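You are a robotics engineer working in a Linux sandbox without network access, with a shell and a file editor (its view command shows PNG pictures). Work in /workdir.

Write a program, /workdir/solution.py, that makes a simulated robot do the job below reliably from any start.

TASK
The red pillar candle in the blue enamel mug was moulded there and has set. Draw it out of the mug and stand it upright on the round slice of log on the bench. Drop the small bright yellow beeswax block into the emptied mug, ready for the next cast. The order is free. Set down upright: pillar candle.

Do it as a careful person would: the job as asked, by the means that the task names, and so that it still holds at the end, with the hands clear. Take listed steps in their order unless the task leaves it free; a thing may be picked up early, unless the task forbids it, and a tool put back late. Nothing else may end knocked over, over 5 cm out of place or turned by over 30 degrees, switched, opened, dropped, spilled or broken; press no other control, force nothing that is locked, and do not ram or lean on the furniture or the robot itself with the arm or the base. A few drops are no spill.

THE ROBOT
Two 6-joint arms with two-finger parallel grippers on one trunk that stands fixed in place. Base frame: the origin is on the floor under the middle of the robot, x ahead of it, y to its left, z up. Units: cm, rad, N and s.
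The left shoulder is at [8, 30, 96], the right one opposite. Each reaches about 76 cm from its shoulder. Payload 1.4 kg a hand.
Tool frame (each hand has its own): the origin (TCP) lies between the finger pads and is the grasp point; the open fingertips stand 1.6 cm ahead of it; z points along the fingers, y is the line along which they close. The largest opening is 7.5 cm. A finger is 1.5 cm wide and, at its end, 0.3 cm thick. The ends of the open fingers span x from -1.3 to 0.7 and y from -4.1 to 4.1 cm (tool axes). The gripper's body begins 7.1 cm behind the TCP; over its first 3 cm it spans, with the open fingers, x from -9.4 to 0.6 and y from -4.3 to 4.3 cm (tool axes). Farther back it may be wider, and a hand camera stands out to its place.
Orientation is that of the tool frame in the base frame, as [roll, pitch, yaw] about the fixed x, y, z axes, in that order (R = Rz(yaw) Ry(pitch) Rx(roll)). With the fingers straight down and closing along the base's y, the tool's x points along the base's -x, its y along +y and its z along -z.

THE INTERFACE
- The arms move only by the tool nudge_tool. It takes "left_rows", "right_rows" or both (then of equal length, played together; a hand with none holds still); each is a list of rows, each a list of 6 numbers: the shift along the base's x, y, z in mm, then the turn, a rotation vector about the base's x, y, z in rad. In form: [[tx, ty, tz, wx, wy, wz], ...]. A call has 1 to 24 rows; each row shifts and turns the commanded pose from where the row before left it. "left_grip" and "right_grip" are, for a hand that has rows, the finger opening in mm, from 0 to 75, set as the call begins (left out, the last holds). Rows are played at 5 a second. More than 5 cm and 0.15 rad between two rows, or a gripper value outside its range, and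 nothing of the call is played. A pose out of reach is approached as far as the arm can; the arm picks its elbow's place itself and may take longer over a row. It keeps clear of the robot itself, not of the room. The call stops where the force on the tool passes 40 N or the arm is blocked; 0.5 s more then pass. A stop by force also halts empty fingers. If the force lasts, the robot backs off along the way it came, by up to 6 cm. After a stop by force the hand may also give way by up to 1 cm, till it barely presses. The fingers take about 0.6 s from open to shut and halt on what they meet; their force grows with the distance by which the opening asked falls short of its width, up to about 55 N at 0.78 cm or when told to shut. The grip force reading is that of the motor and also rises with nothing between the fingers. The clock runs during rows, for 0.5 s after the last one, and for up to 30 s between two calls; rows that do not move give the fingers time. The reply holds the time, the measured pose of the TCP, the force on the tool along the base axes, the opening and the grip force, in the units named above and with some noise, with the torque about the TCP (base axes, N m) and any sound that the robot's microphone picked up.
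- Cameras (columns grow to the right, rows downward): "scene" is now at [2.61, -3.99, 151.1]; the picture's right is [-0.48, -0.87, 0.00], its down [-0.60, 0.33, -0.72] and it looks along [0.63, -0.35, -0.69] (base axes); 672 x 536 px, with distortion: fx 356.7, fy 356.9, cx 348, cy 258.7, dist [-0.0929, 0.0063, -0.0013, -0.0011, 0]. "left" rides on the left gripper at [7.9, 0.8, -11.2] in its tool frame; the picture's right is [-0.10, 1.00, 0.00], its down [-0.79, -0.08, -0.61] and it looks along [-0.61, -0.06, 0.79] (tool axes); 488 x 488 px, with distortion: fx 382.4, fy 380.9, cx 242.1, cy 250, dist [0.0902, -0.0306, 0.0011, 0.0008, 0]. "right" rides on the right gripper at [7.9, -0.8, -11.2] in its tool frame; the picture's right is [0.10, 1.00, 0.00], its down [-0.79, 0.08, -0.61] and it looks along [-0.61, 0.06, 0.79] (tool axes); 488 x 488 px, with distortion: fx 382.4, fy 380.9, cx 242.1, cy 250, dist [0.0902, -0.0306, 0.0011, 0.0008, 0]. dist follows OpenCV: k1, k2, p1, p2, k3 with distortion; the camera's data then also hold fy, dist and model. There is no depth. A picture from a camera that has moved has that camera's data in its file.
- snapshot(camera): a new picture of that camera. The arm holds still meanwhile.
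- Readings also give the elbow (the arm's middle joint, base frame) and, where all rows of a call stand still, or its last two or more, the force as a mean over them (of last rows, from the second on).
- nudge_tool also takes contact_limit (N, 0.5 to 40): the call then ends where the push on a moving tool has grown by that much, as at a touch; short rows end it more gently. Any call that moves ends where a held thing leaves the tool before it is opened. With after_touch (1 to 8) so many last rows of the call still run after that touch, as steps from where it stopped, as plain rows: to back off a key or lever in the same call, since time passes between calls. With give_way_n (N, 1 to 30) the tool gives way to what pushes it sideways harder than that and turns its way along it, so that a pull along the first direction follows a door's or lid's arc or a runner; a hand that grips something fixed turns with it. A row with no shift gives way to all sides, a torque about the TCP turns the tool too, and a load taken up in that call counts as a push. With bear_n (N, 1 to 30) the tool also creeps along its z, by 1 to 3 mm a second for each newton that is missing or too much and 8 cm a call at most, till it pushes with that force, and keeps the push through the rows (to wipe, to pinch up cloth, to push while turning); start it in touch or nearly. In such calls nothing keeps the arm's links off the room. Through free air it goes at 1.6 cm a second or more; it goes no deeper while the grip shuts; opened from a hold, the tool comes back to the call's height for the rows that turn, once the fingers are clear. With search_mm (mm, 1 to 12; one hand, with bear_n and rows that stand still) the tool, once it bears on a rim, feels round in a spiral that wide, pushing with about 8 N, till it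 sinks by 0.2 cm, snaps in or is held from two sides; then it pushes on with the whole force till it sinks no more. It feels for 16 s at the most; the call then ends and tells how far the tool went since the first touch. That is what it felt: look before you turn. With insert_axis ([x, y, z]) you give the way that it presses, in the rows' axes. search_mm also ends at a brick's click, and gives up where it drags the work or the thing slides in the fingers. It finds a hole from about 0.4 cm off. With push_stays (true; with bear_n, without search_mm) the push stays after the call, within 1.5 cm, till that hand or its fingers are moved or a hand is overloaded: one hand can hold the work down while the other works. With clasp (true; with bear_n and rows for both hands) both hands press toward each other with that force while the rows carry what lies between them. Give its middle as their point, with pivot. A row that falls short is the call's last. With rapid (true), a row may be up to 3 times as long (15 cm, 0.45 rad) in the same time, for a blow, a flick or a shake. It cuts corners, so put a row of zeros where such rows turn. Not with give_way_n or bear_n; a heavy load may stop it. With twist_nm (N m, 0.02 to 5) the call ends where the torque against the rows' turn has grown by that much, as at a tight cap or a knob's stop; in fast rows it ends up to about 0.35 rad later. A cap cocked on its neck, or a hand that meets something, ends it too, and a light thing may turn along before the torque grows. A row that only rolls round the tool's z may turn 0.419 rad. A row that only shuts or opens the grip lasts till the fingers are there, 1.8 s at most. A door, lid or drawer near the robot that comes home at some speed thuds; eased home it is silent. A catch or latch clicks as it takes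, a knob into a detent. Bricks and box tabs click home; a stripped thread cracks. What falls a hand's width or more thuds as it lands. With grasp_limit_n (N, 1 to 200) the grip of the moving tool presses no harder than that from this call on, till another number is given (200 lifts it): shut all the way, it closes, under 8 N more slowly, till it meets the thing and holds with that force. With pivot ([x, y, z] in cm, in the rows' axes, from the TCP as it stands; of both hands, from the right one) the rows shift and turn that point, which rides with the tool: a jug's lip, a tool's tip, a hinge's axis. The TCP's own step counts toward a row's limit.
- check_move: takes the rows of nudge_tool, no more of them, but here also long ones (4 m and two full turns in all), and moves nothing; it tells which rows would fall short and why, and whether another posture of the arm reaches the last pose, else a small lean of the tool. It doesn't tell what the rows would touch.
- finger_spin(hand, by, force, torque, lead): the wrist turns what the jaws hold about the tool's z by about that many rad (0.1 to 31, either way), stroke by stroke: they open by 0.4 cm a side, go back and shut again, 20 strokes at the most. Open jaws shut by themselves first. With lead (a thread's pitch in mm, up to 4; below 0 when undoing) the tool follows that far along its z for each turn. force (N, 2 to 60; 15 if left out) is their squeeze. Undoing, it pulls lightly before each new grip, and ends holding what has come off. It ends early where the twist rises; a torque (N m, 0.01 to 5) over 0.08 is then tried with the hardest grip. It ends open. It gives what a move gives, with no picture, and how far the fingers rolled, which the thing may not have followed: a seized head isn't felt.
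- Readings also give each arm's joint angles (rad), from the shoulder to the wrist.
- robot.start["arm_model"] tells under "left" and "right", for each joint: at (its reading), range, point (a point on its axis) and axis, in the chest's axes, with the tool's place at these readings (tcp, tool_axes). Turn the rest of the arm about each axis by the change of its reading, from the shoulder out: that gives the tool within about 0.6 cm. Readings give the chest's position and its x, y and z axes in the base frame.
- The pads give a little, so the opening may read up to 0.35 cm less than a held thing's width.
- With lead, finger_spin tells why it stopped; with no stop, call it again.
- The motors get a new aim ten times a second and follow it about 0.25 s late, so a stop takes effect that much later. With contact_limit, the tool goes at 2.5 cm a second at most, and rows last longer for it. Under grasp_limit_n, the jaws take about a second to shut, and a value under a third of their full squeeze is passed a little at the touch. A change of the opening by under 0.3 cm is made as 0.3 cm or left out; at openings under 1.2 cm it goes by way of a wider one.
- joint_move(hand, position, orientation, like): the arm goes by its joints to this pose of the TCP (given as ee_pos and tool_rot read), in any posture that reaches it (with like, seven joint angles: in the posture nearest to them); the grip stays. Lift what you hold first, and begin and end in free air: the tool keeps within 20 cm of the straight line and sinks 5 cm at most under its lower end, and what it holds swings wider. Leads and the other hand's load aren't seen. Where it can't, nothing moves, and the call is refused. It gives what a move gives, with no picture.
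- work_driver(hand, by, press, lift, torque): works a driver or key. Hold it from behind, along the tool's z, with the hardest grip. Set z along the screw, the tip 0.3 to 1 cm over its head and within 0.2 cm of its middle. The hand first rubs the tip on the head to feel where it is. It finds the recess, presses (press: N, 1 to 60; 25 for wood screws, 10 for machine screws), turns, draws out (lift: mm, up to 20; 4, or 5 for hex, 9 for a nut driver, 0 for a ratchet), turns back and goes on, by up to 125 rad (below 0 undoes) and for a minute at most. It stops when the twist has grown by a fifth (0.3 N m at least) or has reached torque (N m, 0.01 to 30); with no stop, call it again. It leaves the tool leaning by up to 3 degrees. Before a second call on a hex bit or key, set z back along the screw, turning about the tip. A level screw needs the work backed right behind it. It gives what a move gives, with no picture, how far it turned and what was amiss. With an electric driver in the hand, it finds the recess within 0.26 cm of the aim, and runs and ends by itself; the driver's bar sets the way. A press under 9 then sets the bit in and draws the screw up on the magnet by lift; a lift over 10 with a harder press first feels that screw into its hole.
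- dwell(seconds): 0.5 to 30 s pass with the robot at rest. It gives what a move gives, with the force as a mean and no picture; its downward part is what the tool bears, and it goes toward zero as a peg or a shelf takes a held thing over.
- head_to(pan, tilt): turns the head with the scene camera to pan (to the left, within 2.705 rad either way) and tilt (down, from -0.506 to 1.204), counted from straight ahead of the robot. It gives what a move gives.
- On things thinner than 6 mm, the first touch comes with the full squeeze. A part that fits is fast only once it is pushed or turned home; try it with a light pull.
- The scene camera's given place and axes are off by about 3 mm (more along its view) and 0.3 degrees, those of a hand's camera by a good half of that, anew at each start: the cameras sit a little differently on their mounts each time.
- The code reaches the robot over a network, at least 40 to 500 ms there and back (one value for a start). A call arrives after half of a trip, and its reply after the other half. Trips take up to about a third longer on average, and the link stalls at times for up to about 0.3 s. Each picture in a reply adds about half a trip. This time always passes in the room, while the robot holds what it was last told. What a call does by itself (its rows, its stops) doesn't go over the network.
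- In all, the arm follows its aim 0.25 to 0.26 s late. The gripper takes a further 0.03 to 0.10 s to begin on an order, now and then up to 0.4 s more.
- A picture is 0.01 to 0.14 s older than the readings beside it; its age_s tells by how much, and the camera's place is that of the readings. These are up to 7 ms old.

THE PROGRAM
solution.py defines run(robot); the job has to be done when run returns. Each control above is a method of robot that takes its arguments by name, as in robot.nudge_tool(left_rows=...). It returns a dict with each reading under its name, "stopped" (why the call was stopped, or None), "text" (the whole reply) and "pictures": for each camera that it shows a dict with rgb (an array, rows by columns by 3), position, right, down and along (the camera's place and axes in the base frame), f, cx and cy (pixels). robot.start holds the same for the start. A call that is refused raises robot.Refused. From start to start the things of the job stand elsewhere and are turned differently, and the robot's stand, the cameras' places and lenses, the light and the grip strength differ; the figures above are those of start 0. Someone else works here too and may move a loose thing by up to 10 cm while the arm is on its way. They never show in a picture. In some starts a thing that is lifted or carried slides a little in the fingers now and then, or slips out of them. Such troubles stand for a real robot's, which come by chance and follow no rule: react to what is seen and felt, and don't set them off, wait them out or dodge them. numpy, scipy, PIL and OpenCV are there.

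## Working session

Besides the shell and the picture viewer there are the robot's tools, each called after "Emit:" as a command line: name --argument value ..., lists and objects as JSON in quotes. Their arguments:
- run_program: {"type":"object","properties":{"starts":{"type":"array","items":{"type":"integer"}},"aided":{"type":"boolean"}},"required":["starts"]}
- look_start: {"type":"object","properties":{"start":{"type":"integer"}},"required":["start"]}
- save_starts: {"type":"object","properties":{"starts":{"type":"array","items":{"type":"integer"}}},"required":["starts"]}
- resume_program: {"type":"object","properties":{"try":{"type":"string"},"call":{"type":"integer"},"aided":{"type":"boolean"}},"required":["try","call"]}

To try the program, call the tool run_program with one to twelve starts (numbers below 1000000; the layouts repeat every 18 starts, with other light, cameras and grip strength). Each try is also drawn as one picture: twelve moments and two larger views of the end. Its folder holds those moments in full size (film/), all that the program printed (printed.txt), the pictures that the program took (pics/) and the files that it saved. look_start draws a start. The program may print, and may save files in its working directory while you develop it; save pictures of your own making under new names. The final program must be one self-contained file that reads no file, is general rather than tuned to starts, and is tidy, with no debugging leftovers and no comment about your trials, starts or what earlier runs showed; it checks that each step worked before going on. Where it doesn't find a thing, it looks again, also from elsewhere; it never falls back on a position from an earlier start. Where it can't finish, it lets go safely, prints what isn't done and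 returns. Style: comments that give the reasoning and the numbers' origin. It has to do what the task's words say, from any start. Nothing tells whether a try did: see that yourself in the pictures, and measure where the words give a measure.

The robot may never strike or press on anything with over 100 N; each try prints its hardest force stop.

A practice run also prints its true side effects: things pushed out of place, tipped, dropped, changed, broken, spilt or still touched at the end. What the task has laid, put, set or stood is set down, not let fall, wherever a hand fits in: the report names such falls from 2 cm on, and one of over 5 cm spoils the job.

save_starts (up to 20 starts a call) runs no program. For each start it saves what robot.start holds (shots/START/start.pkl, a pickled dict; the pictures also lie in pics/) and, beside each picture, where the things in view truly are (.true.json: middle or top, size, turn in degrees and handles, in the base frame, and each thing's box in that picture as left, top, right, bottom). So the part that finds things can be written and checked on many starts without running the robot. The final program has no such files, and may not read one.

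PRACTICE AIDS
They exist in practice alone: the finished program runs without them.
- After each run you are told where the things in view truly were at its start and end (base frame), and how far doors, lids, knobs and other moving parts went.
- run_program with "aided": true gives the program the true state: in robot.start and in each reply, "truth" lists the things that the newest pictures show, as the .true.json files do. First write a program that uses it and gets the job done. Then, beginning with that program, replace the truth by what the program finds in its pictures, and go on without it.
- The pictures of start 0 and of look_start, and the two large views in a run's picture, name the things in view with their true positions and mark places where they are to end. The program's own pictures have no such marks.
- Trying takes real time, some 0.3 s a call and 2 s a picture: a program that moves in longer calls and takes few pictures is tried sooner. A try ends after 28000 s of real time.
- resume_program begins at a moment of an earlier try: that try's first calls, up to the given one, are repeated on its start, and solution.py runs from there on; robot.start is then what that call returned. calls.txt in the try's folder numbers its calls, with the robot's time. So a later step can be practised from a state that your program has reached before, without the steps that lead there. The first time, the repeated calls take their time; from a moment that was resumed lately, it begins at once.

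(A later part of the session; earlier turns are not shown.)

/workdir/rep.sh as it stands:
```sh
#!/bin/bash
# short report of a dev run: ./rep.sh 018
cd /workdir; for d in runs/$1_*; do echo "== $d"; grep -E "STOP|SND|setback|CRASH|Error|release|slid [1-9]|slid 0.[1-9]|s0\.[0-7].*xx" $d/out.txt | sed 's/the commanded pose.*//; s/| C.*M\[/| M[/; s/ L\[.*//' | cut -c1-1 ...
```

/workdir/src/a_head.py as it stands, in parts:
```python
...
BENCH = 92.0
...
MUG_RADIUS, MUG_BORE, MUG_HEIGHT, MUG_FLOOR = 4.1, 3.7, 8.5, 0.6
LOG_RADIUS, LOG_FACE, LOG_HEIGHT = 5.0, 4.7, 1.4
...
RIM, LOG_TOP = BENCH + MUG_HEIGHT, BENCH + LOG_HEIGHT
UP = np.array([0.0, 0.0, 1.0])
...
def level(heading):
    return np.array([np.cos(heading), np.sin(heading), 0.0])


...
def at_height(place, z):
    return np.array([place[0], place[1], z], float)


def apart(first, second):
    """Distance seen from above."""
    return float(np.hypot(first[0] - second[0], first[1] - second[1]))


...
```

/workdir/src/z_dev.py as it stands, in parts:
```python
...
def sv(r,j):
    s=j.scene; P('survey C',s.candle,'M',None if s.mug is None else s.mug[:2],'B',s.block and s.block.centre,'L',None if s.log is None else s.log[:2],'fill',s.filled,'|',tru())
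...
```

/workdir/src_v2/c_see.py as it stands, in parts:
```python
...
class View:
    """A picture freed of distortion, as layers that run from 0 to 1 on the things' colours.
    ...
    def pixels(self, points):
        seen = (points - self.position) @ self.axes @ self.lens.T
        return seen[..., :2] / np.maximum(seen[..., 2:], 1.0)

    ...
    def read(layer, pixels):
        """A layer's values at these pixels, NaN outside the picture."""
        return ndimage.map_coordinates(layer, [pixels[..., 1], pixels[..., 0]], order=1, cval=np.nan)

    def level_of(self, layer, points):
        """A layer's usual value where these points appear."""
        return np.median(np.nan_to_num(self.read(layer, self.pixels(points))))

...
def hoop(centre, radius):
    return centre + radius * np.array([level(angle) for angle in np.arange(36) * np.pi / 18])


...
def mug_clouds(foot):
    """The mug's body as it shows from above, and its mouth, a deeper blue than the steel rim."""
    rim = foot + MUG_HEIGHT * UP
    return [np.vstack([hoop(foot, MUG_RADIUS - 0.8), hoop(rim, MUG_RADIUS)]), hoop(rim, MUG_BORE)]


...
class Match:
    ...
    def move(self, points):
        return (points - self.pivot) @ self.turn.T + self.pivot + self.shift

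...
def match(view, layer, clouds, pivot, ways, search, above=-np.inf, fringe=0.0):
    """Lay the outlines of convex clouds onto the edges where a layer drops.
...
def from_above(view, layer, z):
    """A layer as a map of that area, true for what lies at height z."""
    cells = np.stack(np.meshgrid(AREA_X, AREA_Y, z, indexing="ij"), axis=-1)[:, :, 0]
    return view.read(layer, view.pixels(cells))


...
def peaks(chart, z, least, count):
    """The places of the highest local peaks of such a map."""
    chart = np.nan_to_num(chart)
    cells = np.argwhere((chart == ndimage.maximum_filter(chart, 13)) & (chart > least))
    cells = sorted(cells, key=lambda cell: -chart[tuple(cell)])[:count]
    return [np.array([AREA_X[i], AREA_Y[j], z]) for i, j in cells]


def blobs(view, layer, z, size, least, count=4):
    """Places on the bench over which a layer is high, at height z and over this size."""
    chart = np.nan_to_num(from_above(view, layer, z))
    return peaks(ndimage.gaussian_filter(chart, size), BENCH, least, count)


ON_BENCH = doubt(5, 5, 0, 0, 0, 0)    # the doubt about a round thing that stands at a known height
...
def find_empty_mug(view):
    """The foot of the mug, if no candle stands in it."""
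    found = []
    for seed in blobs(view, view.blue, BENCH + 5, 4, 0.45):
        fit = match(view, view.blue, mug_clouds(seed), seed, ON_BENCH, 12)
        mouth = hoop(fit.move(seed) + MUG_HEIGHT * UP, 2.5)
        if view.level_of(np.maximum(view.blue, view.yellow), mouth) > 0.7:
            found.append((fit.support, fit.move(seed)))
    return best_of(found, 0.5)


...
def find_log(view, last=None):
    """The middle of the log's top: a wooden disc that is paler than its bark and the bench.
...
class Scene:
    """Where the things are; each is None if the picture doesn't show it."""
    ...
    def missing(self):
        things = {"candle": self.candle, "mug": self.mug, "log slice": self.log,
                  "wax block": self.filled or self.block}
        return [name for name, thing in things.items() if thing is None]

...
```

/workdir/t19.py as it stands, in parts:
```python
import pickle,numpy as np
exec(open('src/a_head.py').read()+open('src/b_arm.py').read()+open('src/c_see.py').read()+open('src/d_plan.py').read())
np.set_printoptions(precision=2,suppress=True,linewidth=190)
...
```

Emit:
run_program --starts '[19,20,21,23,25,30,34,29]' --aided true

```text
start 19: the program ran to its end; ended at 143 s after 74 calls; force stops 0; side effects: none; picture: runs/019_start19/film.png
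truly, at the start (base frame, cm): pillar candle middle [68.0, -2.0, 99.6], turned -90.0 degrees; plain log slice middle [74.0, 16.6, 92.7], turned 1.0 degrees; beeswax block middle [67.0, -16.4, 93.5], turned -6.0 degrees; wicked candle jar middle [65.0, 34.0, 95.5], turned -90.0 degrees; birdhouse front middle [65.0, 63.0, 92.9], turned 2.0 degrees; enamel mug middle [69.9, -2.0, 96.3], turned 0.0 degrees
truly, at the end (base frame, cm): pillar candle middle [73.7, 16.7, 100.4], turned -74.0 degrees; plain log slice middle [74.0, 16.6, 92.7], turned 1.0 degrees; beeswax block middle [67.0, -3.0, 95.6], turned -6.0 degrees; old horseshoe middle [64.7, -53.0, 92.5], turned -90.0 degrees; wicked candle jar middle [65.0, 34.0, 95.5], turned -90.0 degrees; birdhouse front middle [65.0, 63.0, 92.9], turned 2.0 degrees
truly, parts that move: wax spigot turns from 0 (shut) to 80 (open) degrees: 0 at the start, 0 to 0 on the way, 0 at the end; tumbler lid turns from 0 (shut) to 100 (open) degrees: -0 at the start, -0 to -0 on the way, -0 at the end; wax melter dial turns from 0 (shut) to 90 (open) degrees: 0 at the start, 0 to 0 on the way, 0 at the end; craft drawer slides from 0 (shut) to 420 (open) mm: 0 at the start, 0 to 0 on the way, 0 at the end; branding iron switch turns from 0 (shut) to 50 (open) degrees: -0 at the start, -0 to -0 on the way, -0 at the end; tumbler switch turns from 0 (shut) to 50 (open) degrees: 0 at the start, 0 to 0 on the way, 0 at the end
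Done: the candle stands on the log and the block is in the mug.

start 20: the program ran to its end; ended at 108 s after 62 calls; force stops 0; side effects: none; picture: runs/019_start20/film.png
truly, at the start (base frame, cm): pillar candle middle [66.3, -7.0, 99.6], turned -90.0 degrees; plain log slice middle [69.4, 11.8, 92.7], turned 158.0 degrees; beeswax block middle [60.9, -15.8, 93.5], turned -175.0 degrees; wicked candle jar middle [63.3, 29.0, 95.5], turned -90.0 degrees; beeswax block middle [68.5, -22.1, 73.0], turned -94.0 degrees; enamel mug middle [68.2, -7.0, 96.3], turned 0.0 degrees; birdhouse front middle [60.0, 63.0, 92.9], turned 2.0 degrees; electric branding iron middle [79.2, -33.0, 95.6], turned 0.0 degrees; craft drawer middle [73.3, 6.0, 74.5], slid to 0.0 (shut 0.0, open 42.0); branding iron switch middle [82.0, -33.0, 99.4], turned to -0.0 degrees (shut 0.0, open 50.0)
truly, at the end (base frame, cm): pillar candle middle [69.4, 10.9, 100.4], turned -75.0 degrees; plain log slice middle [69.4, 11.8, 92.7], turned 158.0 degrees; beeswax block middle [66.0, -6.5, 95.7], turned -159.0 degrees; old horseshoe middle [59.7, -53.0, 92.5], turned -90.0 degrees; birdhouse front middle [60.0, 63.0, 92.9], turned 2.0 degrees; wicked candle jar middle [63.3, 29.0, 95.5], turned -90.0 degrees
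truly, parts that move: craft drawer slides from 0 (shut) to 420 (open) mm: 0 at the start, 0 to 0 on the way, 0 at the end; branding iron switch turns from 0 (shut) to 50 (open) degrees: -0 at the start, -0 to -0 on the way, -0 at the end; tumbler switch turns from 0 (shut) to 50 (open) degrees: 0 at the start, 0 to 0 on the way, 0 at the end; tumbler lid turns from 0 (shut) to 100 (open) degrees: -0 at the start, -0 to -0 on the way, -0 at the end; wax spigot turns from 0 (shut) to 80 (open) degrees: 0 at the start, 0 to 0 on the way, 0 at the end; wax melter dial turns from 0 (shut) to 90 (open) degrees: 0 at the start, 0 to 0 on the way, 0 at the end
Done: the candle stands on the log and the block is in the mug.

start 21: the program ran to its end; ended at 90 s after 55 calls; force stops 0; side effects: none; picture: runs/019_start21/film.png
truly, at the start (base frame, cm): pillar candle middle [68.0, 4.6, 99.6], turned -90.0 degrees; plain log slice middle [63.7, 16.9, 92.7], turned -124.0 degrees; beeswax block middle [59.7, -23.1, 93.5], turned 43.0 degrees; wicked candle jar middle [65.0, 40.6, 95.5], turned -90.0 degrees; enamel mug middle [69.9, 4.6, 96.3], turned 0.0 degrees; birdhouse front middle [65.0, 68.0, 92.9], turned 2.0 degrees
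truly, at the end (base frame, cm): pillar candle middle [64.0, 16.6, 100.4], turned -81.0 degrees; plain log slice middle [63.7, 16.9, 92.7], turned -124.0 degrees; beeswax block middle [66.9, 5.4, 95.6], turned 31.0 degrees; wicked candle jar middle [65.0, 40.6, 95.5], turned -90.0 degrees; old horseshoe middle [64.7, -48.0, 92.5], turned -90.0 degrees; birdhouse front middle [65.0, 68.0, 92.9], turned 2.0 degrees
truly, parts that move: wax spigot turns from 0 (shut) to 80 (open) degrees: 0 at the start, 0 to 0 on the way, 0 at the end; craft drawer slides from 0 (shut) to 420 (open) mm: 0 at the start, 0 to 0 on the way, 0 at the end; wax melter dial turns from 0 (shut) to 90 (open) degrees: 0 at the start, 0 to 0 on the way, 0 at the end; tumbler lid turns from 0 (shut) to 100 (open) degrees: -0 at the start, -0 to -0 on the way, -0 at the end; branding iron switch turns from 0 (shut) to 50 (open) degrees: -0 at the start, -0 to -0 on the way, -0 at the end; tumbler switch turns from 0 (shut) to 50 (open) degrees: 0 at the start, 0 to 0 on the way, 0 at the end
Done: the candle stands on the log and the block is in the mug.

start 23: the program ran to its end; ended at 94 s after 57 calls; force stops 0; side effects: none; picture: runs/019_start23/film.png
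truly, at the start (base frame, cm): pillar candle middle [63.0, -21.9, 99.6], turned -90.0 degrees; plain log slice middle [66.1, -0.7, 92.7], turned 32.0 degrees; beeswax block middle [54.4, -36.8, 93.5], turned -105.0 degrees; enamel mug middle [64.9, -21.9, 96.3], turned 0.0 degrees; wicked candle jar middle [60.0, 14.1, 95.5], turned -90.0 degrees; beeswax block middle [68.5, -27.1, 73.0], turned -94.0 degrees; beeswax block middle [68.6, 27.0, 73.0], turned -98.0 degrees; birdhouse front middle [60.0, 58.0, 92.9], turned 2.0 degrees; beeswax block middle [68.4, -18.2, 73.0], turned -90.0 degrees; beeswax block middle [68.5, 18.1, 73.0], turned -100.0 degrees; old horseshoe middle [59.7, -58.0, 92.5], turned -90.0 degrees; electric branding iron middle [79.2, -38.0, 95.6], turned 0.0 degrees
truly, at the end (base frame, cm): pillar candle middle [66.2, -0.2, 100.4], turned -72.0 degrees; plain log slice middle [66.1, -0.7, 92.7], turned 32.0 degrees; beeswax block middle [62.3, -20.4, 95.6], turned -142.0 degrees; birdhouse front middle [60.0, 58.0, 92.9], turned 2.0 degrees; old horseshoe middle [59.7, -58.0, 92.5], turned -90.0 degrees; enamel mug middle [64.5, -21.8, 96.3], turned 1.0 degrees; birch block middle [60.0, 78.0, 94.5], turned -86.0 degrees
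truly, parts that move: branding iron switch turns from 0 (shut) to 50 (open) degrees: -0 at the start, -0 to -0 on the way, -0 at the end; tumbler lid turns from 0 (shut) to 100 (open) degrees: -0 at the start, -0 to -0 on the way, -0 at the end; tumbler switch turns from 0 (shut) to 50 (open) degrees: 0 at the start, 0 to 0 on the way, 0 at the end; craft drawer slides from 0 (shut) to 420 (open) mm: 0 at the start, 0 to 0 on the way, 0 at the end; wax melter dial turns from 0 (shut) to 90 (open) degrees: 0 at the start, 0 to 0 on the way, 0 at the end; wax spigot turns from 0 (shut) to 80 (open) degrees: 0 at the start, 0 to 0 on the way, 0 at the end; wire wheel switch turns from 0 (shut) to 50 (open) degrees: -0 at the start, -0 to -0 on the way, -0 at the end
Done: the candle stands on the log and the block is in the mug.

start 25: the program ran to its end; ended at 97 s after 58 calls; force stops 0; side effects: none; picture: runs/019_start25/film.png
truly, at the start (base frame, cm): pillar candle middle [63.0, -12.3, 99.6], turned -90.0 degrees; plain log slice middle [59.4, 3.8, 92.7], turned -24.0 degrees; beeswax block middle [58.5, -34.0, 93.5], turned 51.0 degrees; wicked candle jar middle [60.0, 23.7, 95.5], turned -90.0 degrees; enamel mug middle [64.9, -12.3, 96.3], turned 0.0 degrees; beeswax block middle [68.5, 28.1, 73.0], turned -100.0 degrees; beeswax block middle [68.6, 37.0, 73.0], turned -98.0 degrees; beeswax block middle [68.3, 19.2, 73.0], turned -97.0 degrees; craft drawer middle [73.3, 11.0, 74.5], slid to 0.0 (shut 0.0, open 42.0); electric branding iron middle [79.2, -28.0, 95.6], turned 0.0 degrees; branding iron switch middle [82.0, -28.0, 99.4], turned to -0.0 degrees (shut 0.0, open 50.0); wire wheel switch middle [72.0, -60.0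, 95.0], turned to -0.0 degrees (shut 0.0, open 50.0)
truly, at the end (base frame, cm): pillar candle middle [60.5, 3.2, 100.4], turned -84.0 degrees; plain log slice middle [59.5, 3.8, 92.7], turned -24.0 degrees; beeswax block middle [63.3, -13.6, 95.6], turned -8.0 degrees; old horseshoe middle [59.7, -48.0, 92.5], turned -90.0 degrees; birdhouse front middle [60.0, 68.0, 92.9], turned 2.0 degrees; wicked candle jar middle [60.0, 23.7, 95.5], turned -90.0 degrees; polish slurry jug middle [61.0, -75.8, 96.0], turned -90.0 degrees; wire wheel switch middle [72.0, -60.0, 95.0], turned to -0.0 degrees (shut 0.0, open 50.0)
truly, parts that move: craft drawer slides from 0 (shut) to 420 (open) mm: 0 at the start, 0 to 0 on the way, 0 at the end; branding iron switch turns from 0 (shut) to 50 (open) degrees: -0 at the start, -0 to -0 on the way, -0 at the end; wire wheel switch turns from 0 (shut) to 50 (open) degrees: -0 at the start, -0 to -0 on the way, -0 at the end; tumbler switch turns from 0 (shut) to 50 (open) degrees: 0 at the start, 0 to 0 on the way, 0 at the end; tumbler lid turns from 0 (shut) to 100 (open) degrees: -0 at the start, -0 to -0 on the way, -0 at the end; wax melter dial turns from 0 (shut) to 90 (open) degrees: 0 at the start, 0 to 0 on the way, 0 at the end; wax spigot turns from 0 (shut) to 80 (open) degrees: 0 at the start, 0 to 0 on the way, 0 at the end; wire brush wheel turns from 0 (shut) to 360 (open) degrees: 0 at the start, 0 to 0 on the way, 0 at the end
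Done: the candle stands on the log and the block is in the mug.

start 30: the program ran to its end; ended at 233 s after 151 calls; force stops 0; side effects: none; picture: runs/019_start30/film.png
truly, at the start (base frame, cm): pillar candle middle [63.0, -14.5, 99.6], turned -90.0 degrees; plain log slice middle [70.4, 9.6, 92.7], turned 0.0 degrees; wicked candle jar middle [60.0, 21.5, 95.5], turned -90.0 degrees; enamel mug middle [64.9, -14.5, 96.3], turned 0.0 degrees; beeswax block middle [68.6, 32.0, 73.0], turned -98.0 degrees; beeswax block middle [68.5, -22.1, 73.0], turned -94.0 degrees; beeswax block middle [68.5, 23.1, 73.0], turned -100.0 degrees; beeswax block middle [68.5, 41.1, 73.0], turned -100.0 degrees; birdhouse front middle [60.0, 63.0, 92.9], turned 2.0 degrees; electric branding iron middle [79.2, -33.0, 95.6], turned 0.0 degrees; branding iron switch middle [82.0, -33.0, 99.4], turned to -0.0 degrees (shut 0.0, open 50.0); craft drawer middle [73.3, 6.0, 74.5], slid to 0.0 (shut 0.0, open 42.0)
truly, at the end (base frame, cm): pillar candle middle [70.1, 9.8, 100.4], turned -56.0 degrees; plain log slice middle [70.4, 9.6, 92.7], turned 0.0 degrees; beeswax block middle [63.3, -14.4, 95.8], turned -164.0 degrees; old horseshoe middle [59.7, -53.0, 92.5], turned -90.0 degrees; birdhouse front middle [60.0, 63.0, 92.9], turned 2.0 degrees; wicked candle jar middle [60.0, 21.5, 95.5], turned -90.0 degrees
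truly, parts that move: branding iron switch turns from 0 (shut) to 50 (open) degrees: -0 at the start, -0 to -0 on the way, -0 at the end; craft drawer slides from 0 (shut) to 420 (open) mm: 0 at the start, 0 to 0 on the way, 0 at the end; tumbler switch turns from 0 (shut) to 50 (open) degrees: 0 at the start, 0 to 0 on the way, 0 at the end; tumbler lid turns from 0 (shut) to 100 (open) degrees: -0 at the start, -0 to -0 on the way, -0 at the end; wax spigot turns from 0 (shut) to 80 (open) degrees: 0 at the start, 0 to 0 on the way, 0 at the end; wax melter dial turns from 0 (shut) to 90 (open) degrees: 0 at the start, 0 to 0 on the way, 0 at the end; wire wheel switch turns from 0 (shut) to 50 (open) degrees: -0 at the start, -0 to -0 on the way, -0 at the end; wire brush wheel turns from 0 (shut) to 360 (open) degrees: 0 at the start, 0 to 0 on the way, 0 at the end
Looking again: the left arm stopped: stopped in row 7 (left hand): the held thing left the tool; the commanded pose is now the measured one
Looking again: the left arm stopped: stopped in row 7 (left hand): the held thing left the tool; the commanded pose is now the measured one
Looking again: the left arm stopped: stopped in row 7 (left hand): the held thing left the tool; the commanded pose is now the measured one
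Done: the candle stands on the log and the block is in the mug.

start 34: the program ran to its end; ended at 141 s after 87 calls; force stops 0; side effects: none; picture: runs/019_start34/film.png
truly, at the start (base frame, cm): pillar candle middle [63.0, -14.4, 99.6], turned -90.0 degrees; plain log slice middle [67.4, 10.2, 92.7], turned 82.0 degrees; beeswax block middle [54.6, -33.1, 93.5], turned 53.0 degrees; wicked candle jar middle [60.0, 21.6, 95.5], turned -90.0 degrees; enamel mug middle [64.9, -14.4, 96.3], turned 0.0 degrees; beeswax block middle [68.5, -22.1, 73.0], turned -94.0 degrees; birdhouse front middle [60.0, 63.0, 92.9], turned 2.0 degrees; electric branding iron middle [79.2, -33.0, 95.6], turned 0.0 degrees; craft drawer middle [73.3, 6.0, 74.5], slid to 0.0 (shut 0.0, open 42.0)
truly, at the end (base frame, cm): pillar candle middle [67.6, 9.9, 100.4], turned -73.0 degrees; plain log slice middle [67.4, 10.2, 92.7], turned 82.0 degrees; beeswax block middle [62.9, -13.8, 95.9], turned 11.0 degrees; old horseshoe middle [59.7, -53.0, 92.5], turned -90.0 degrees; birdhouse front middle [60.0, 63.0, 92.9], turned 2.0 degrees; wicked candle jar middle [60.0, 21.6, 95.5], turned -90.0 degrees
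truly, parts that move: craft drawer slides from 0 (shut) to 420 (open) mm: 0 at the start, 0 to 0 on the way, 0 at the end; tumbler lid turns from 0 (shut) to 100 (open) degrees: -0 at the start, -0 to -0 on the way, -0 at the end; wax spigot turns from 0 (shut) to 80 (open) degrees: 0 at the start, 0 to 0 on the way, 0 at the end; wax melter dial turns from 0 (shut) to 90 (open) degrees: 0 at the start, 0 to 0 on the way, 0 at the end; wire wheel switch turns from 0 (shut) to 50 (open) degrees: -0 at the start, -0 to -0 on the way, -0 at the end; tumbler switch turns from 0 (shut) to 50 (open) degrees: 0 at the start, 0 to 0 on the way, 0 at the end
Looking again: the left arm stopped: stopped in row 6 (left hand): the held thing left the tool; the commanded pose is now the measured one
Done: the candle stands on the log and the block is in the mug.

start 29: the program ran to its end; ended at 108 s after 60 calls; force stops 0; side effects: none; picture: runs/019_start29/film.png
truly, at the start (base frame, cm): pillar candle middle [59.0, -12.0, 99.6], turned -90.0 degrees; plain log slice middle [55.6, 1.8, 92.7], turned -103.0 degrees; beeswax block middle [57.9, -28.5, 93.5], turned 54.0 degrees; wicked candle jar middle [56.0, 24.0, 95.5], turned -90.0 degrees; enamel mug middle [60.9, -12.0, 96.3], turned 0.0 degrees; beeswax block middle [68.6, 27.0, 73.0], turned -98.0 degrees; beeswax block middle [68.5, 36.1, 73.0], turned -100.0 degrees; beeswax block middle [68.5, 18.1, 73.0], turned -100.0 degrees; old horseshoe middle [59.7, -58.0, 92.5], turned -90.0 degrees; electric branding iron middle [79.2, -38.0, 95.6], turned 0.0 degrees; branding iron switch middle [82.0, -38.0, 99.4], turned to -0.0 degrees (shut 0.0, open 50.0)
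truly, at the end (base frame, cm): pillar candle middle [55.9, 2.2, 100.4], turned -75.0 degrees; plain log slice middle [55.6, 1.8, 92.7], turned -103.0 degrees; beeswax block middle [58.1, -12.9, 95.6], turned -5.0 degrees; old horseshoe middle [59.7, -58.0, 92.5], turned -90.0 degrees; birdhouse front middle [60.0, 58.0, 92.9], turned 2.0 degrees; wicked candle jar middle [56.0, 24.0, 95.5], turned -90.0 degrees
truly, parts that move: branding iron switch turns from 0 (shut) to 50 (open) degrees: -0 at the start, -0 to -0 on the way, -0 at the end; tumbler switch turns from 0 (shut) to 50 (open) degrees: 0 at the start, 0 to 0 on the way, 0 at the end; craft drawer slides from 0 (shut) to 420 (open) mm: 0 at the start, 0 to 0 on the way, 0 at the end; tumbler lid turns from 0 (shut) to 100 (open) degrees: -0 at the start, -0 to -0 on the way, -0 at the end; wax spigot turns from 0 (shut) to 80 (open) degrees: 0 at the start, 0 to 0 on the way, 0 at the end; wax melter dial turns from 0 (shut) to 90 (open) degrees: 0 at the start, 0 to 0 on the way, 0 at the end; wire wheel switch turns from 0 (shut) to 50 (open) degrees: -0 at the start, -0 to -0 on the way, -0 at the end
Done: the candle stands on the log and the block is in the mug.
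```

```bash
cd /workdir && ./rep.sh 019
```

```text
== runs/019_start19
68   release [ 69.2  -1.7 103. ] | M[68. -2.]y0 B[ 68.2  -1.9 101.4]t53
fill True | C[73.7 16.7 93.4]t0 M[67.9 -2.1]y0 B[67.  -3.  95.6]t90 L[74.  16.6]
== runs/019_start20
17 STOP stopped in row 7 (left hand): the arm was blocked; 
54   release [ 67.5  -5.8 103. ] | M[65.9 -6.8]y2 B[ 66.   -7.1 101.5]t51
fill True | C[69.4 10.9 93.4]t0 M[65.9 -6.6]y1 B[66.  -6.5 95.7]t42 L[69.4 11.8]
== runs/019_start21
48   release [ 69.3   5.7 103.3] | M[68.   4.6]y0 B[ 67.7   5.  100.8]t57
fill True | C[64.  16.6 93.4]t0 M[68.   4.7]y0 B[66.9  5.4 95.6]t90 L[63.7 16.9]
== runs/019_start23
51   release [ 62.6 -22.5 102.2] | M[ 62.7 -21.8]y1 B[ 62.  -22.  100.7]t66
fill True | C[66.2 -0.2 93.4]t0 M[ 62.6 -21.8]y1 B[ 62.3 -20.4  95.6]t90 L[66.1 -0.7]
== runs/019_start25
52   release [ 63.3 -12.7 103.8] | M[ 63.2 -12.3]y1 B[ 62.2 -12.6 102.7]t64
fill True | C[60.5  3.2 93.4]t0 M[ 63.2 -12.3]y1 B[ 63.3 -13.6  95.6]t90 L[59.5  3.8]
== runs/019_start29
54   release [ 60.1 -12.  102.9] | M[ 59. -12.]y0 B[ 59.9 -11.9 101.1]t54
fill True | C[55.9  2.2 93.4]t0 M[ 58.9 -12.1]y0 B[ 58.1 -12.9  95.6]t90 L[55.6  1.8]
== runs/019_start30
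19 STOP stopped in row 7 (left hand): the held thing left the tool; 
73 STOP stopped in row 7 (left hand): the held thing left the tool; 
92 STOP stopped in row 7 (left hand): the held thing left the tool; 
145   release [ 63.8 -13.6 102.3] | M[ 63.1 -14.5]y-1 B[ 62.7 -14.6 101.2]t57
fill True | C[70.1  9.8 93.4]t0 M[ 63.1 -14.5]y-1 B[ 63.3 -14.4  95.8]t49 L[70.4  9.6]
== runs/019_start34
19 STOP stopped in row 6 (left hand): the held thing left the tool; 
46   hold slid 0.6 below 3.0 foot [68.3 10.4 96. ] w 6.15 | M[ 62.8 -14.4]
81   release [ 64.5 -14.1 102.5] | M[ 62.8 -14.3]y0 B[ 62.6 -14.  101. ]t56
fill True | C[67.6  9.9 93.4]t0 M[ 62.8 -14.2]y0 B[ 62.9 -13.8  95.9]t53 L[67.4 10.2]
```

```bash
cd /workdir && for s in 30 34; do grep -v "fit " runs/019_start$s/out.txt | sed 's/the commanded pose.*//; s/ B \[.*fill/ fill/; s/y-\?[0-9]* B\[.*//' | cut -c1-150; done; grep -B2 -A1 STOP runs/019_start20/trace.txt | sed 's/trim.*miss/miss/; s/fk-ee.*F/F/'| cut -c1-150; grep -E "hold" runs/019_start20/out.txt
```

```text
4 survey C [ 62.3 -14.1  92.6] M [ 62.3 -14.1] fill False | C[ 63.  -14.5  92.6]t0 M[ 63.  -14.5]
17   took left pitch 9 below 2.6 tilt 0.2 sw (0, 0) cost 9 to [70.   9.8 93.4] bias [-0.3 -1.1 -1.5]
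19 STOP stopped in row 7 (left hand): the held thing left the tool; 
27 survey C [ 62.5 -14.1  92.6] M [ 62.5 -14.1] fill False | C[ 63.2 -14.4  92.6]t0 M[ 63.  -14.5]
37   took right pitch 20 below 3.6 tilt 0 sw (0, 0) cost 15 to [55.2 -0.5 92. ] bias [ 0.4  1.  -0.8]
40   hold slid 0.0 below 3.6 foot [ 62.3 -14.   94.9] w 6.11 | C[ 62.9 -14.9  94.3]t2 M[ 63.1 -14
42   hold slid 0.0 below 3.6 foot [ 62.4 -14.1  98.2] w 6.08 | C[ 62.9 -14.9  97.7]t3 M[ 63.1 -14
45   hold slid 0.0 below 3.6 foot [55.3 -0.6 96.7] w 6.08 | C[56.  -1.2 95.9]t3 M[ 63.1 -14.6]
58 survey C [56.3 -0.4 92. ] M [ 63.  -14.2] fill False | C[56.6 -0.7 92. ]t0 M[ 63.1 -14.6]
69   took left pitch 16 below 3.6 tilt 0 sw (0, 0) cost 1 to [70.   9.8 93.4] bias [-0.3 -0.4 -1.1]
72   hold slid 0.0 below 3.6 foot [56.3 -0.5 94.7] w 6.21 | C[56.4 -0.7 94.3]t1 M[ 63.1 -14.6]
73 STOP stopped in row 7 (left hand): the held thing left the tool; 
80 survey C [56.4 -0.6 92. ] M [ 63.  -14.2] fill False | C[56.6 -0.8 92. ]t0 M[ 63.1 -14.6]
90   took left pitch 16 below 3.6 tilt 0.1 sw (0, 0) cost 1 to [70.   9.8 93.4] bias [-0.2 -0.8 -1.1]
92 STOP stopped in row 7 (left hand): the held thing left the tool; 
99 survey C [56.6 -0.6 92. ] M [ 63.  -14.2] fill False | C[56.8 -0.8 92. ]t0 M[ 63.1 -14.6]
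109   took left pitch 16 below 3.6 tilt 0.1 sw (0, 0) cost 1 to [70.   9.8 93.4] bias [-0.2 -0.5 -1.1]
112   hold slid 0.0 below 3.6 foot [56.5 -0.6 94.6] w 6.24 | C[56.9 -0.9 94.6]t1 M[ 63.1 -14.6]
115   hold slid 0.0 below 3.6 foot [69.9  9.9 97.1] w 6.18 | C[70.   9.8 97.1]t2 M[ 63.1 -14.6]
125 survey C [69.9 10.1 93.4] M [ 63.  -14.2] fill False | C[70.1  9.8 93.4]t0 M[ 63.1 -14.6]
136   took block right size 3.6 op 6.2 z [ 0.3  0.3 -0.9] drop 9 lay False cost 3 w 3.58
145   release [ 63.8 -13.6 102.3] | C[70.1  9.8 93.4]t0 M[ 63.1 -14.5]
151 survey C [69.9 10.1 93.4] M [ 63.  -14.1] B None L [70.   9.8] fill True | C[70.1  9.8 93.4]t0 M[ 63.1 -14.5]
4 survey C [ 63.7 -14.2  92.6] M [ 63.7 -14.2] fill False | C[ 63.  -14.4  92.6]t0 M[ 63.  -14.4]
15   took left pitch 6 below 2.6 tilt 0.2 sw (0, 0) cost 13 to [68.3 10.4 93.4] bias [1.3 0.9 0.3]
18   hold slid 0.0 below 2.6 foot [ 63.5 -14.   95.2] w 6.21 | C[ 62.8 -14.4  94.8]t0 M[ 63.  -14
19 STOP stopped in row 6 (left hand): the held thing left the tool; 
27 survey C [ 63.2 -14.2  92.6] M [ 63.2 -14.2] fill False | C[ 62.5 -14.5  92.6]t0 M[ 62.9 -14.4]
37   took left pitch 9 below 3.6 tilt 0.2 sw (0, 0) cost 9 to [68.3 10.4 93.4] bias [1.3 0.6 0.3]
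40   hold slid 0.0 below 3.6 foot [ 63.1 -14.3  95.3] w 6.18 | C[ 62.4 -14.4  94.9]t1 M[ 62.9 -14
42   hold slid 0.0 below 3.6 foot [ 63.  -14.2  97.6] w 6.18 | C[ 62.1 -14.1  97.1]t3 M[ 62.8 -14
46   hold slid 0.6 below 3.0 foot [68.3 10.4 96. ] w 6.15 | C[67.2  9.9 95.9]t1 M[ 62.8 -14.4]
55 survey C [68.8 10.2 93.4] M [ 64.  -14.2] fill False | C[67.6  9.9 93.4]t0 M[ 62.8 -14.4]
73   took block right size 3.6 op 6.2 z [ 0.3  0.3 -0.9] drop 9 lay False cost 3 w 3.51
81   release [ 64.5 -14.1 102.5] | C[67.6  9.9 93.4]t0 M[ 62.8 -14.3]
87 survey C [68.8 10.2 93.4] M [ 64. -14.] B None L [68.3 10.4] fill True | C[67.6  9.9 93.4]t0 M[ 62.8 -14.2]
15 glide 5 el0.84 err [ 0  0 -1  0  0  0] miss [-0.   0.   0.5] cmd-ee [0.  0.  5.5] 8deg F [13.2 -0.4 -1. ] 
19 play 3 el0.90 err [ 0 -1 -1  0  0  0] miss [-0.2 -0.   1.1] cmd-ee [-0.3 -0.   6.2] 9deg F [11.3  0.6 -0.7] 
19 glide 5 el0.90 err [ 0 -1 -1  0  0  0] miss [-0.2 -0.   1.1] cmd-ee [-0.3 -0.   6.2] 9deg F [11.3  0.6 -0.7] STOP
22 swing_ 23 el1.30 err [ 0 -1  0  1  0  0] miss [-0.2  0.1  0.5] cmd-ee [-0.1  0.   5.2] 8deg F [ 4.1 -0.4 -3.4] 
16   hold slid 0.0 below 3.6 foot [66.9 -6.6 95.1] w 6.16 | C[66.1 -7.  94.6]t0 M[66.3 -7. ]y0
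20   hold slid 0.0 below 3.6 foot [66.9 -6.5 97.5] w 6.16 | C[65.7 -6.9 96.9]t4 M[65.8 -6.7]y1
24   hold slid 0.0 below 3.6 foot [69.7 11.9 96.5] w 6.16 | C[68.8 10.9 96.3]t3 M[65.9 -6.7]y1
```

```bash
cd /workdir && cat > t20.py <<'EOF'
import glob,pickle,sys
exec(''.join(open(f'/workdir/src/{n}.py').read() for n in ('a_head','b_arm','c_see','d_plan','e_job')))
np.set_printoptions(precision=1,suppress=True,linewidth=170,legacy='1.25')
from PIL import Image
tiles=[]
for d in sorted(glob.glob('runs/01[689]_*/log.pkl')):
    for e in pickle.load(open(d,'rb')):
        if e['cam']=='scene' and e['tag']=='carry_candle':
            v=View(e['pic']); L=at_height(e['truth']['plain log slice']['centre'],LOG_TOP)
            f=find_log(v,L); print(d[5:16],None if f is None else (f-L)[:2],end='; ')
            u,w=v.pixels(L).astype(int); tiles.append(cv2.resize(np.asarray(e['pic']['rgb'])[w-75:w+45,u-60:u+60],(240,240)))
while len(tiles)%5: tiles.append(tiles[0]*0)
Image.fromarray(np.vstack([np.hstack(tiles[i:i+5]) for i in range(0,len(tiles),5)])).save('pics/carry_log.png')
EOF
python t20.py
```

```text
016_start14 [0.4 0.3]; 016_start4/ None; 016_start9/ [0.6 0.1]; 018_start18 [0.1 0. ]; 019_start19 None; 019_start20 None; 019_start21 None; 019_start23 None; 019_start25 [ 0.1 -0.5]; 019_start29 None; 019_start30 [-0.3  0.2]; 019_start34 None; 
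```

View /workdir/pics/carry_log.png

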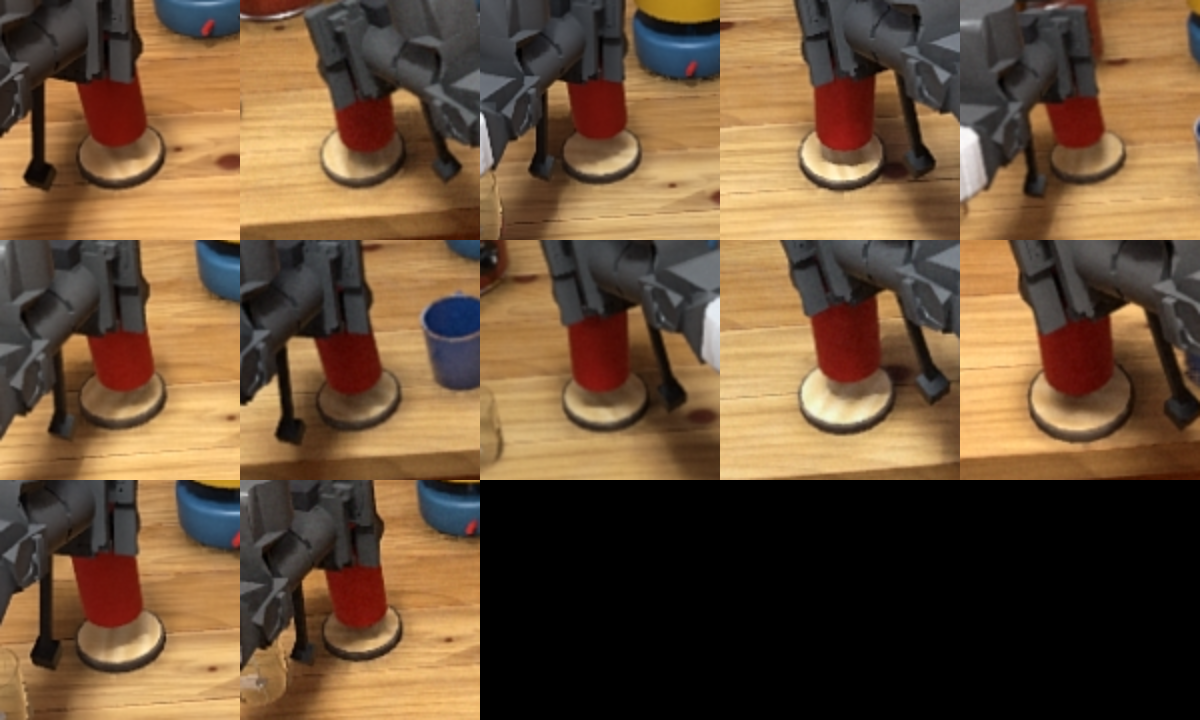

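```bash
cd /workdir && python - <<'EOF'
p='src/c_see.py'; s=open(p).read()
s=s.replace('''    found = []
    for seed in peaks(disc, LOG_TOP, 0.06, 6):
        if last is None or apart(seed, last) < 13:
            fit = match(view, np.where(wooden, paleness, np.nan), [hoop(seed, LOG_FACE)], seed,
                        ON_BENCH, 2)
            found.append((fit.support, fit.move(seed)))
    return best_of(found, 0.6)
''','''    seeds = peaks(disc, LOG_TOP, 0.06, 6)
    if last is not None:
        seeds = [last] + [seed for seed in seeds if apart(seed, last) < 13]
    face = np.where(wooden, paleness, np.nan)
    fits = [match(view, face, [hoop(seed, LOG_FACE)], seed, ON_BENCH, 2) for seed in seeds]
    return best_of([(fit.support, fit.move(fit.pivot)) for fit in fits], 0.6)
''')
open(p,'w').write(s)
EOF
cat > t20.py <<'EOF'
import glob,pickle,sys
exec(''.join(open(f'/workdir/src/{n}.py').read() for n in ('a_head','b_arm','c_see','d_plan','e_job')))
np.set_printoptions(precision=2,suppress=True,linewidth=170,legacy='1.25')
ob=best_of; S=[]
def best_of(found,least): S[:]=[f[0] for f in found]; return ob(found,least)
for d in sorted(glob.glob('runs/01[689]_*/log.pkl')):
    for e in pickle.load(open(d,'rb')):
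        if e['cam']=='scene' and e['tag']=='carry_candle':
            v=View(e['pic']); L=at_height(e['truth']['plain log slice']['centre'],LOG_TOP)
            f=find_log(v,L+[.5,.2,0]); s0=S[0]; neg=[]; bad=0
            for r in (4,7,10):
                for a in range(0,360,60):
                    g=find_log(v,L+r*level(np.radians(a))); neg.append(S[0]); bad+= g is not None and apart(g,L)>1.5
            print(d[5:16],None if f is None else (f-L)[:2],'s %.2f'%s0,'neg top',np.sort(neg)[-3:],'bad',bad)
EOF
python t20.py
```

```text
016_start14 [0.38 0.32] s 0.96 neg top [0.38 0.39 0.46] bad 0
016_start4/ [ 0.47 -0.01] s 0.73 neg top [0.61 0.7  0.73] bad 0
016_start9/ [0.59 0.09] s 0.88 neg top [0.38 0.76 0.88] bad 0
018_start18 [0.08 0.02] s 0.95 neg top [0.31 0.32 0.33] bad 0
019_start19 [ 0.12 -0.29] s 0.76 neg top [0.41 0.47 0.74] bad 1
019_start20 [0.32 0.13] s 0.74 neg top [0.36 0.67 0.77] bad 0
019_start21 None s 0.54 neg top [0.34 0.39 0.42] bad 0
019_start23 [-0.28 -0.36] s 0.78 neg top [0.46 0.78 0.78] bad 0
019_start25 [ 0.1  -0.45] s 0.95 neg top [0.29 0.29 0.34] bad 0
019_start29 [-0.27  0.01] s 0.76 neg top [0.25 0.26 0.31] bad 0
019_start30 [-0.29  0.15] s 1.00 neg top [0.42 0.79 1.  ] bad 0
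019_start34 [0.94 0.17] s 0.96 neg top [0.35 0.39 0.95] bad 0
```

```bash
cd /workdir && cat > t21.py <<'EOF'
import glob,pickle,sys
src=''.join(open(f'/workdir/src/{n}.py').read() for n in ('a_head','b_arm','c_see','d_plan','e_job'))
var=sys.argv[1]
if var=='a': src=src.replace("face = np.where(wooden, paleness, np.nan)","face = np.where(wooden, view.pale, np.nan)")
if var=='b': src=src.replace("face = np.where(wooden, paleness, np.nan)","face = np.where(view.tint < 0.35, view.pale, np.nan)")
exec(src)
np.set_printoptions(precision=2,suppress=True,linewidth=170,legacy='1.25')
ob=best_of; S=[]
def best_of(found,least): S[:]=found; return ob(found,least)
pos=[];negs=[];sv=[];sneg=[]
for d in sorted(glob.glob('runs/01[1689]_*/log.pkl')):
    for e in pickle.load(open(d,'rb')):
        if e['cam']!='scene': continue
        v=View(e['pic']); L=at_height(e['truth']['plain log slice']['centre'],LOG_TOP)
        if e['tag']=='carry_candle':
            f=find_log(v,L+[.5,.2,0]); pos.append(max(s for s,p in S if apart(p,L)<1.5))
            for r in (4,7,10):
                for a in range(0,360,60):
                    g=find_log(v,L+r*level(np.radians(a))); negs+=[(round(s,2),d[5:16],tuple((p-L)[:2].round(0))) for s,p in S if apart(p,L)>1.5]
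        elif apart(e['truth']['pillar candle']['centre'],L)>6:
            find_log(v); sv.append(max([s for s,p in S if apart(p,L)<1.8],default=0)); sneg+=[s for s,p in S if apart(p,L)>1.8]
print(var,'carry',np.sort(pos)[:6],'\n neg',sorted(set(negs))[-5:],'\n survey',np.sort(sv)[:5],'neg',np.sort(sneg)[-5:])
EOF
(python t21.py 0 & python t21.py a; wait; python t21.py b)
```

```text
0 carry [0.54 0.73 0.74 0.76 0.76 0.78] 
 neg [(0.47, '019_start23', (6.0, -17.0)), (0.48, '019_start19', (-11.0, -2.0)), (0.49, '019_start21', (7.0, -21.0)), (0.9, '011_start1/', (5.0, -19.0)), (0.91, '019_start19', (4.0, -19.0))] 
 survey [1. 1. 1. 1. 1.] neg [0.83 0.83 0.85 0.85 0.88]
a carry [0.93 0.98 0.98 0.98 0.98 1.  ] 
 neg [(0.54, '011_start6/', (-5.0, 8.0)), (0.56, '019_start19', (6.0, 8.0)), (0.6, '019_start21', (7.0, -3.0)), (0.9, '011_start1/', (5.0, -19.0)), (0.91, '019_start19', (4.0, -19.0))] 
 survey [1. 1. 1. 1. 1.] neg [0.83 0.85 0.85 0.86 0.88]
b carry [0.93 0.98 0.98 0.98 0.98 1.  ] 
 neg [(0.53, '019_start19', (6.0, 8.0)), (0.54, '011_start6/', (-5.0, 8.0)), (0.6, '019_start21', (7.0, -3.0)), (0.74, '011_start1/', (5.0, -19.0)), (0.75, '019_start19', (4.0, -19.0))] 
 survey [1. 1. 1. 1. 1.] neg [0.73 0.74 0.75 0.76 0.89]
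```

```bash
cd /workdir && python - <<'EOF'
p='src/c_see.py'; s=open(p).read()
s=s.replace('''    face = np.where(wooden, paleness, np.nan)
''','''    face = np.where(view.tint < 0.35, view.pale, np.nan)        # the candle may hide a part
''').replace("for fit in fits], 0.6)","for fit in fits], 0.8)")
open(p,'w').write(s)
EOF
cat > t22.py <<'EOF'
# whole Scene on all logged survey pictures, against the truth
import glob,pickle,sys
exec(''.join(open(f'/workdir/src/{n}.py').read() for n in ('a_head','b_arm','c_see','d_plan','e_job')))
np.set_printoptions(precision=2,suppress=True,linewidth=170,legacy='1.25')
ob=best_of; S={}
def best_of(found,least): S.setdefault(sys._getframe(1).f_code.co_name,[]).extend(found); return ob(found,least)
def one(d):
    out=[]; last=None
    for e in pickle.load(open(d,'rb')):
        if e.get('cam')!='scene' or e.get('tag')!='survey': continue
        S.clear(); T=e['truth']; v=View(e['pic']); sc=Scene(v,last); last=sc.log
        L=at_height(T['plain log slice']['centre'],LOG_TOP); C=np.array(T['pillar candle']['centre'])
        B=T.get('beeswax block'); B=B and np.array(B['centre'])
        r={'id':d[5:16]+':%d'%e['n']}
        for k,t,g in (('find_log',L,lambda p:p),('find_candle',C,lambda p:p),('find_block',B,lambda b:b.centre)):
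            if t is None: continue
            r[k]=(max([s for s,p in S.get(k,[]) if apart(g(p),t)<2.2],default=None),max([(s,tuple(g(p)[:2].round())) for s,p in S.get(k,[]) if apart(g(p),t)>2.2],default=(0,())))
        r['miss']=sc.missing(); out.append(r)
    return out
if __name__=='__main__':
    from multiprocessing import Pool
    with Pool(2) as p: R=sum(p.map(one,sorted(glob.glob('runs/%s_*/log.pkl'%sys.argv[1]))),[])
    print(len(R),'pictures; missing:',[(r['id'],r['miss']) for r in R if r['miss']])
    for k in ('find_log','find_candle','find_block'):
        print(k,'lowest true',[(round(a,2),i) for a,i in sorted((r[k][0],r['id']) for r in R if k in r and r[k][0] is not None)[:4]])
        print('   highest false',[(round(a[0],2),a[1],i) for a,i in sorted((r[k][1],r['id']) for r in R if k in r)[-4:]])
EOF
python t22.py '01[1689]'
```

```text
87 pictures; missing: [('011_start4/:68', ['candle']), ('011_start4/:70', ['candle']), ('011_start4/:72', ['candle']), ('011_start4/:74', ['candle']), ('011_start4/:87', ['candle']), ('011_start4/:89', ['candle']), ('011_start4/:91', ['candle']), ('011_start4/:93', ['candle']), ('011_start4/:130', ['candle']), ('011_start4/:132', ['candle']), ('011_start4/:134', ['candle']), ('011_start4/:136', ['candle']), ('016_start17:96', ['candle']), ('016_start17:98', ['candle']), ('016_start17:100', ['candle']), ('016_start17:102', ['candle']), ('016_start17:128', ['candle']), ('016_start17:130', ['candle']), ('016_start17:132', ['candle']), ('016_start17:134', ['candle']), ('016_start17:161', ['candle', 'mug', 'wax block']), ('016_start17:163', ['candle']), ('016_start17:165', ['candle', 'mug', 'wax block']), ('016_start17:167', ['candle', 'mug', 'wax block']), ('019_start20:60', ['mug', 'wax block'])]
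find_log lowest true [(0.95, '011_start8/:51'), (0.95, '011_start8/:79'), (0.96, '019_start20:62'), (0.97, '019_start21:30')]
   highest false [(0.54, (71.0, -11.0), '011_start1/:4'), (0.55, (71.0, -11.0), '019_start19:4'), (0.56, (66.0, -4.0), '019_start29:60'), (0.56, (66.0, -4.0), '019_start29:31')]
find_candle lowest true [(0.75, '019_start29:4'), (0.76, '019_start20:4'), (0.81, '011_start8/:20'), (0.83, '011_start6/:34')]
   highest false [(0, (), '019_start34:87'), (0.29, (35.0, -52.0), '011_start4/:68'), (0.34, (34.0, -51.0), '011_start4/:74'), (0.41, (34.0, -50.0), '011_start4/:72')]
find_block lowest true [(0.96, '018_start18:34'), (0.96, '018_start18:4'), (0.98, '016_start14:36'), (0.98, '016_start14:4')]
   highest false [(0.4, (53.0, -38.0), '019_start30:58'), (0.4, (55.0, -28.0), '019_start29:31'), (0.41, (53.0, -38.0), '019_start30:80'), (0.41, (53.0, -38.0), '019_start30:99')]
```

```bash
cd /workdir && cat > t23.py <<'EOF'
import glob,pickle,sys
exec(''.join(open(f'/workdir/src/{n}.py').read() for n in ('a_head','b_arm','c_see','d_plan','e_job')))
np.set_printoptions(precision=2,suppress=True,linewidth=170,legacy='1.25')
from PIL import Image
tiles=[]
for d,n in (('016_start17',161),('016_start17',165),('019_start20',60),('019_start34',87)):
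    e=[e for e in pickle.load(open(f'runs/{d}/log.pkl','rb')) if e['n']==n][0]
    v=View(e['pic']); m=e['truth']['enamel mug']; M=at_height(np.array(m['centre'])-1.93*level(np.radians(m['yaw'])),BENCH)
    for seed in blobs(v, v.blue, BENCH + 5, 4, 0.2):
        if apart(seed,M)<6:
            fit = match(v, v.blue, mug_clouds(seed), seed, ON_BENCH, 12)
            ch=ndimage.gaussian_filter(np.nan_to_num(from_above(v,v.blue,BENCH+5)),4); 
            print(d,n,'seed',seed-M,'val %.2f'%ch[int((seed[0]-36)/.5),int((seed[1]+62)/.5)],'sup %.2f'%fit.support,fit.move(seed)-M,'mouth %.2f'%v.level_of(np.maximum(v.blue,v.yellow),hoop(fit.move(seed)+MUG_HEIGHT*UP,2.5)))
    u,w=v.pixels(M+5*UP).astype(int); c=lambda a:cv2.resize(a[w-35:w+35,u-35:u+35],(210,210))
    tiles.append(np.vstack([c(np.asarray(e['pic']['rgb'])),c((np.dstack([v.yellow,v.yellow,v.blue])*255).astype(np.uint8))]))
Image.fromarray(np.hstack(tiles)).save('pics/mugfill.png')
EOF
python t23.py
```

```text
016_start17 161 seed [-2.67  0.77  0.  ] val 0.59 sup 0.74 [0.92 0.05 0.  ] mouth 0.66
016_start17 165 seed [-3.17  0.77  0.  ] val 0.60 sup 0.72 [ 0.99 -0.03  0.  ] mouth 0.64
019_start20 60 seed [ 5.63 -1.37  0.  ] val 0.57 sup 0.72 [0.47 0.4  0.  ] mouth 0.66
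019_start20 60 seed [-2.87  1.13  0.  ] val 0.54 sup 0.72 [0.46 0.4  0.  ] mouth 0.66
```

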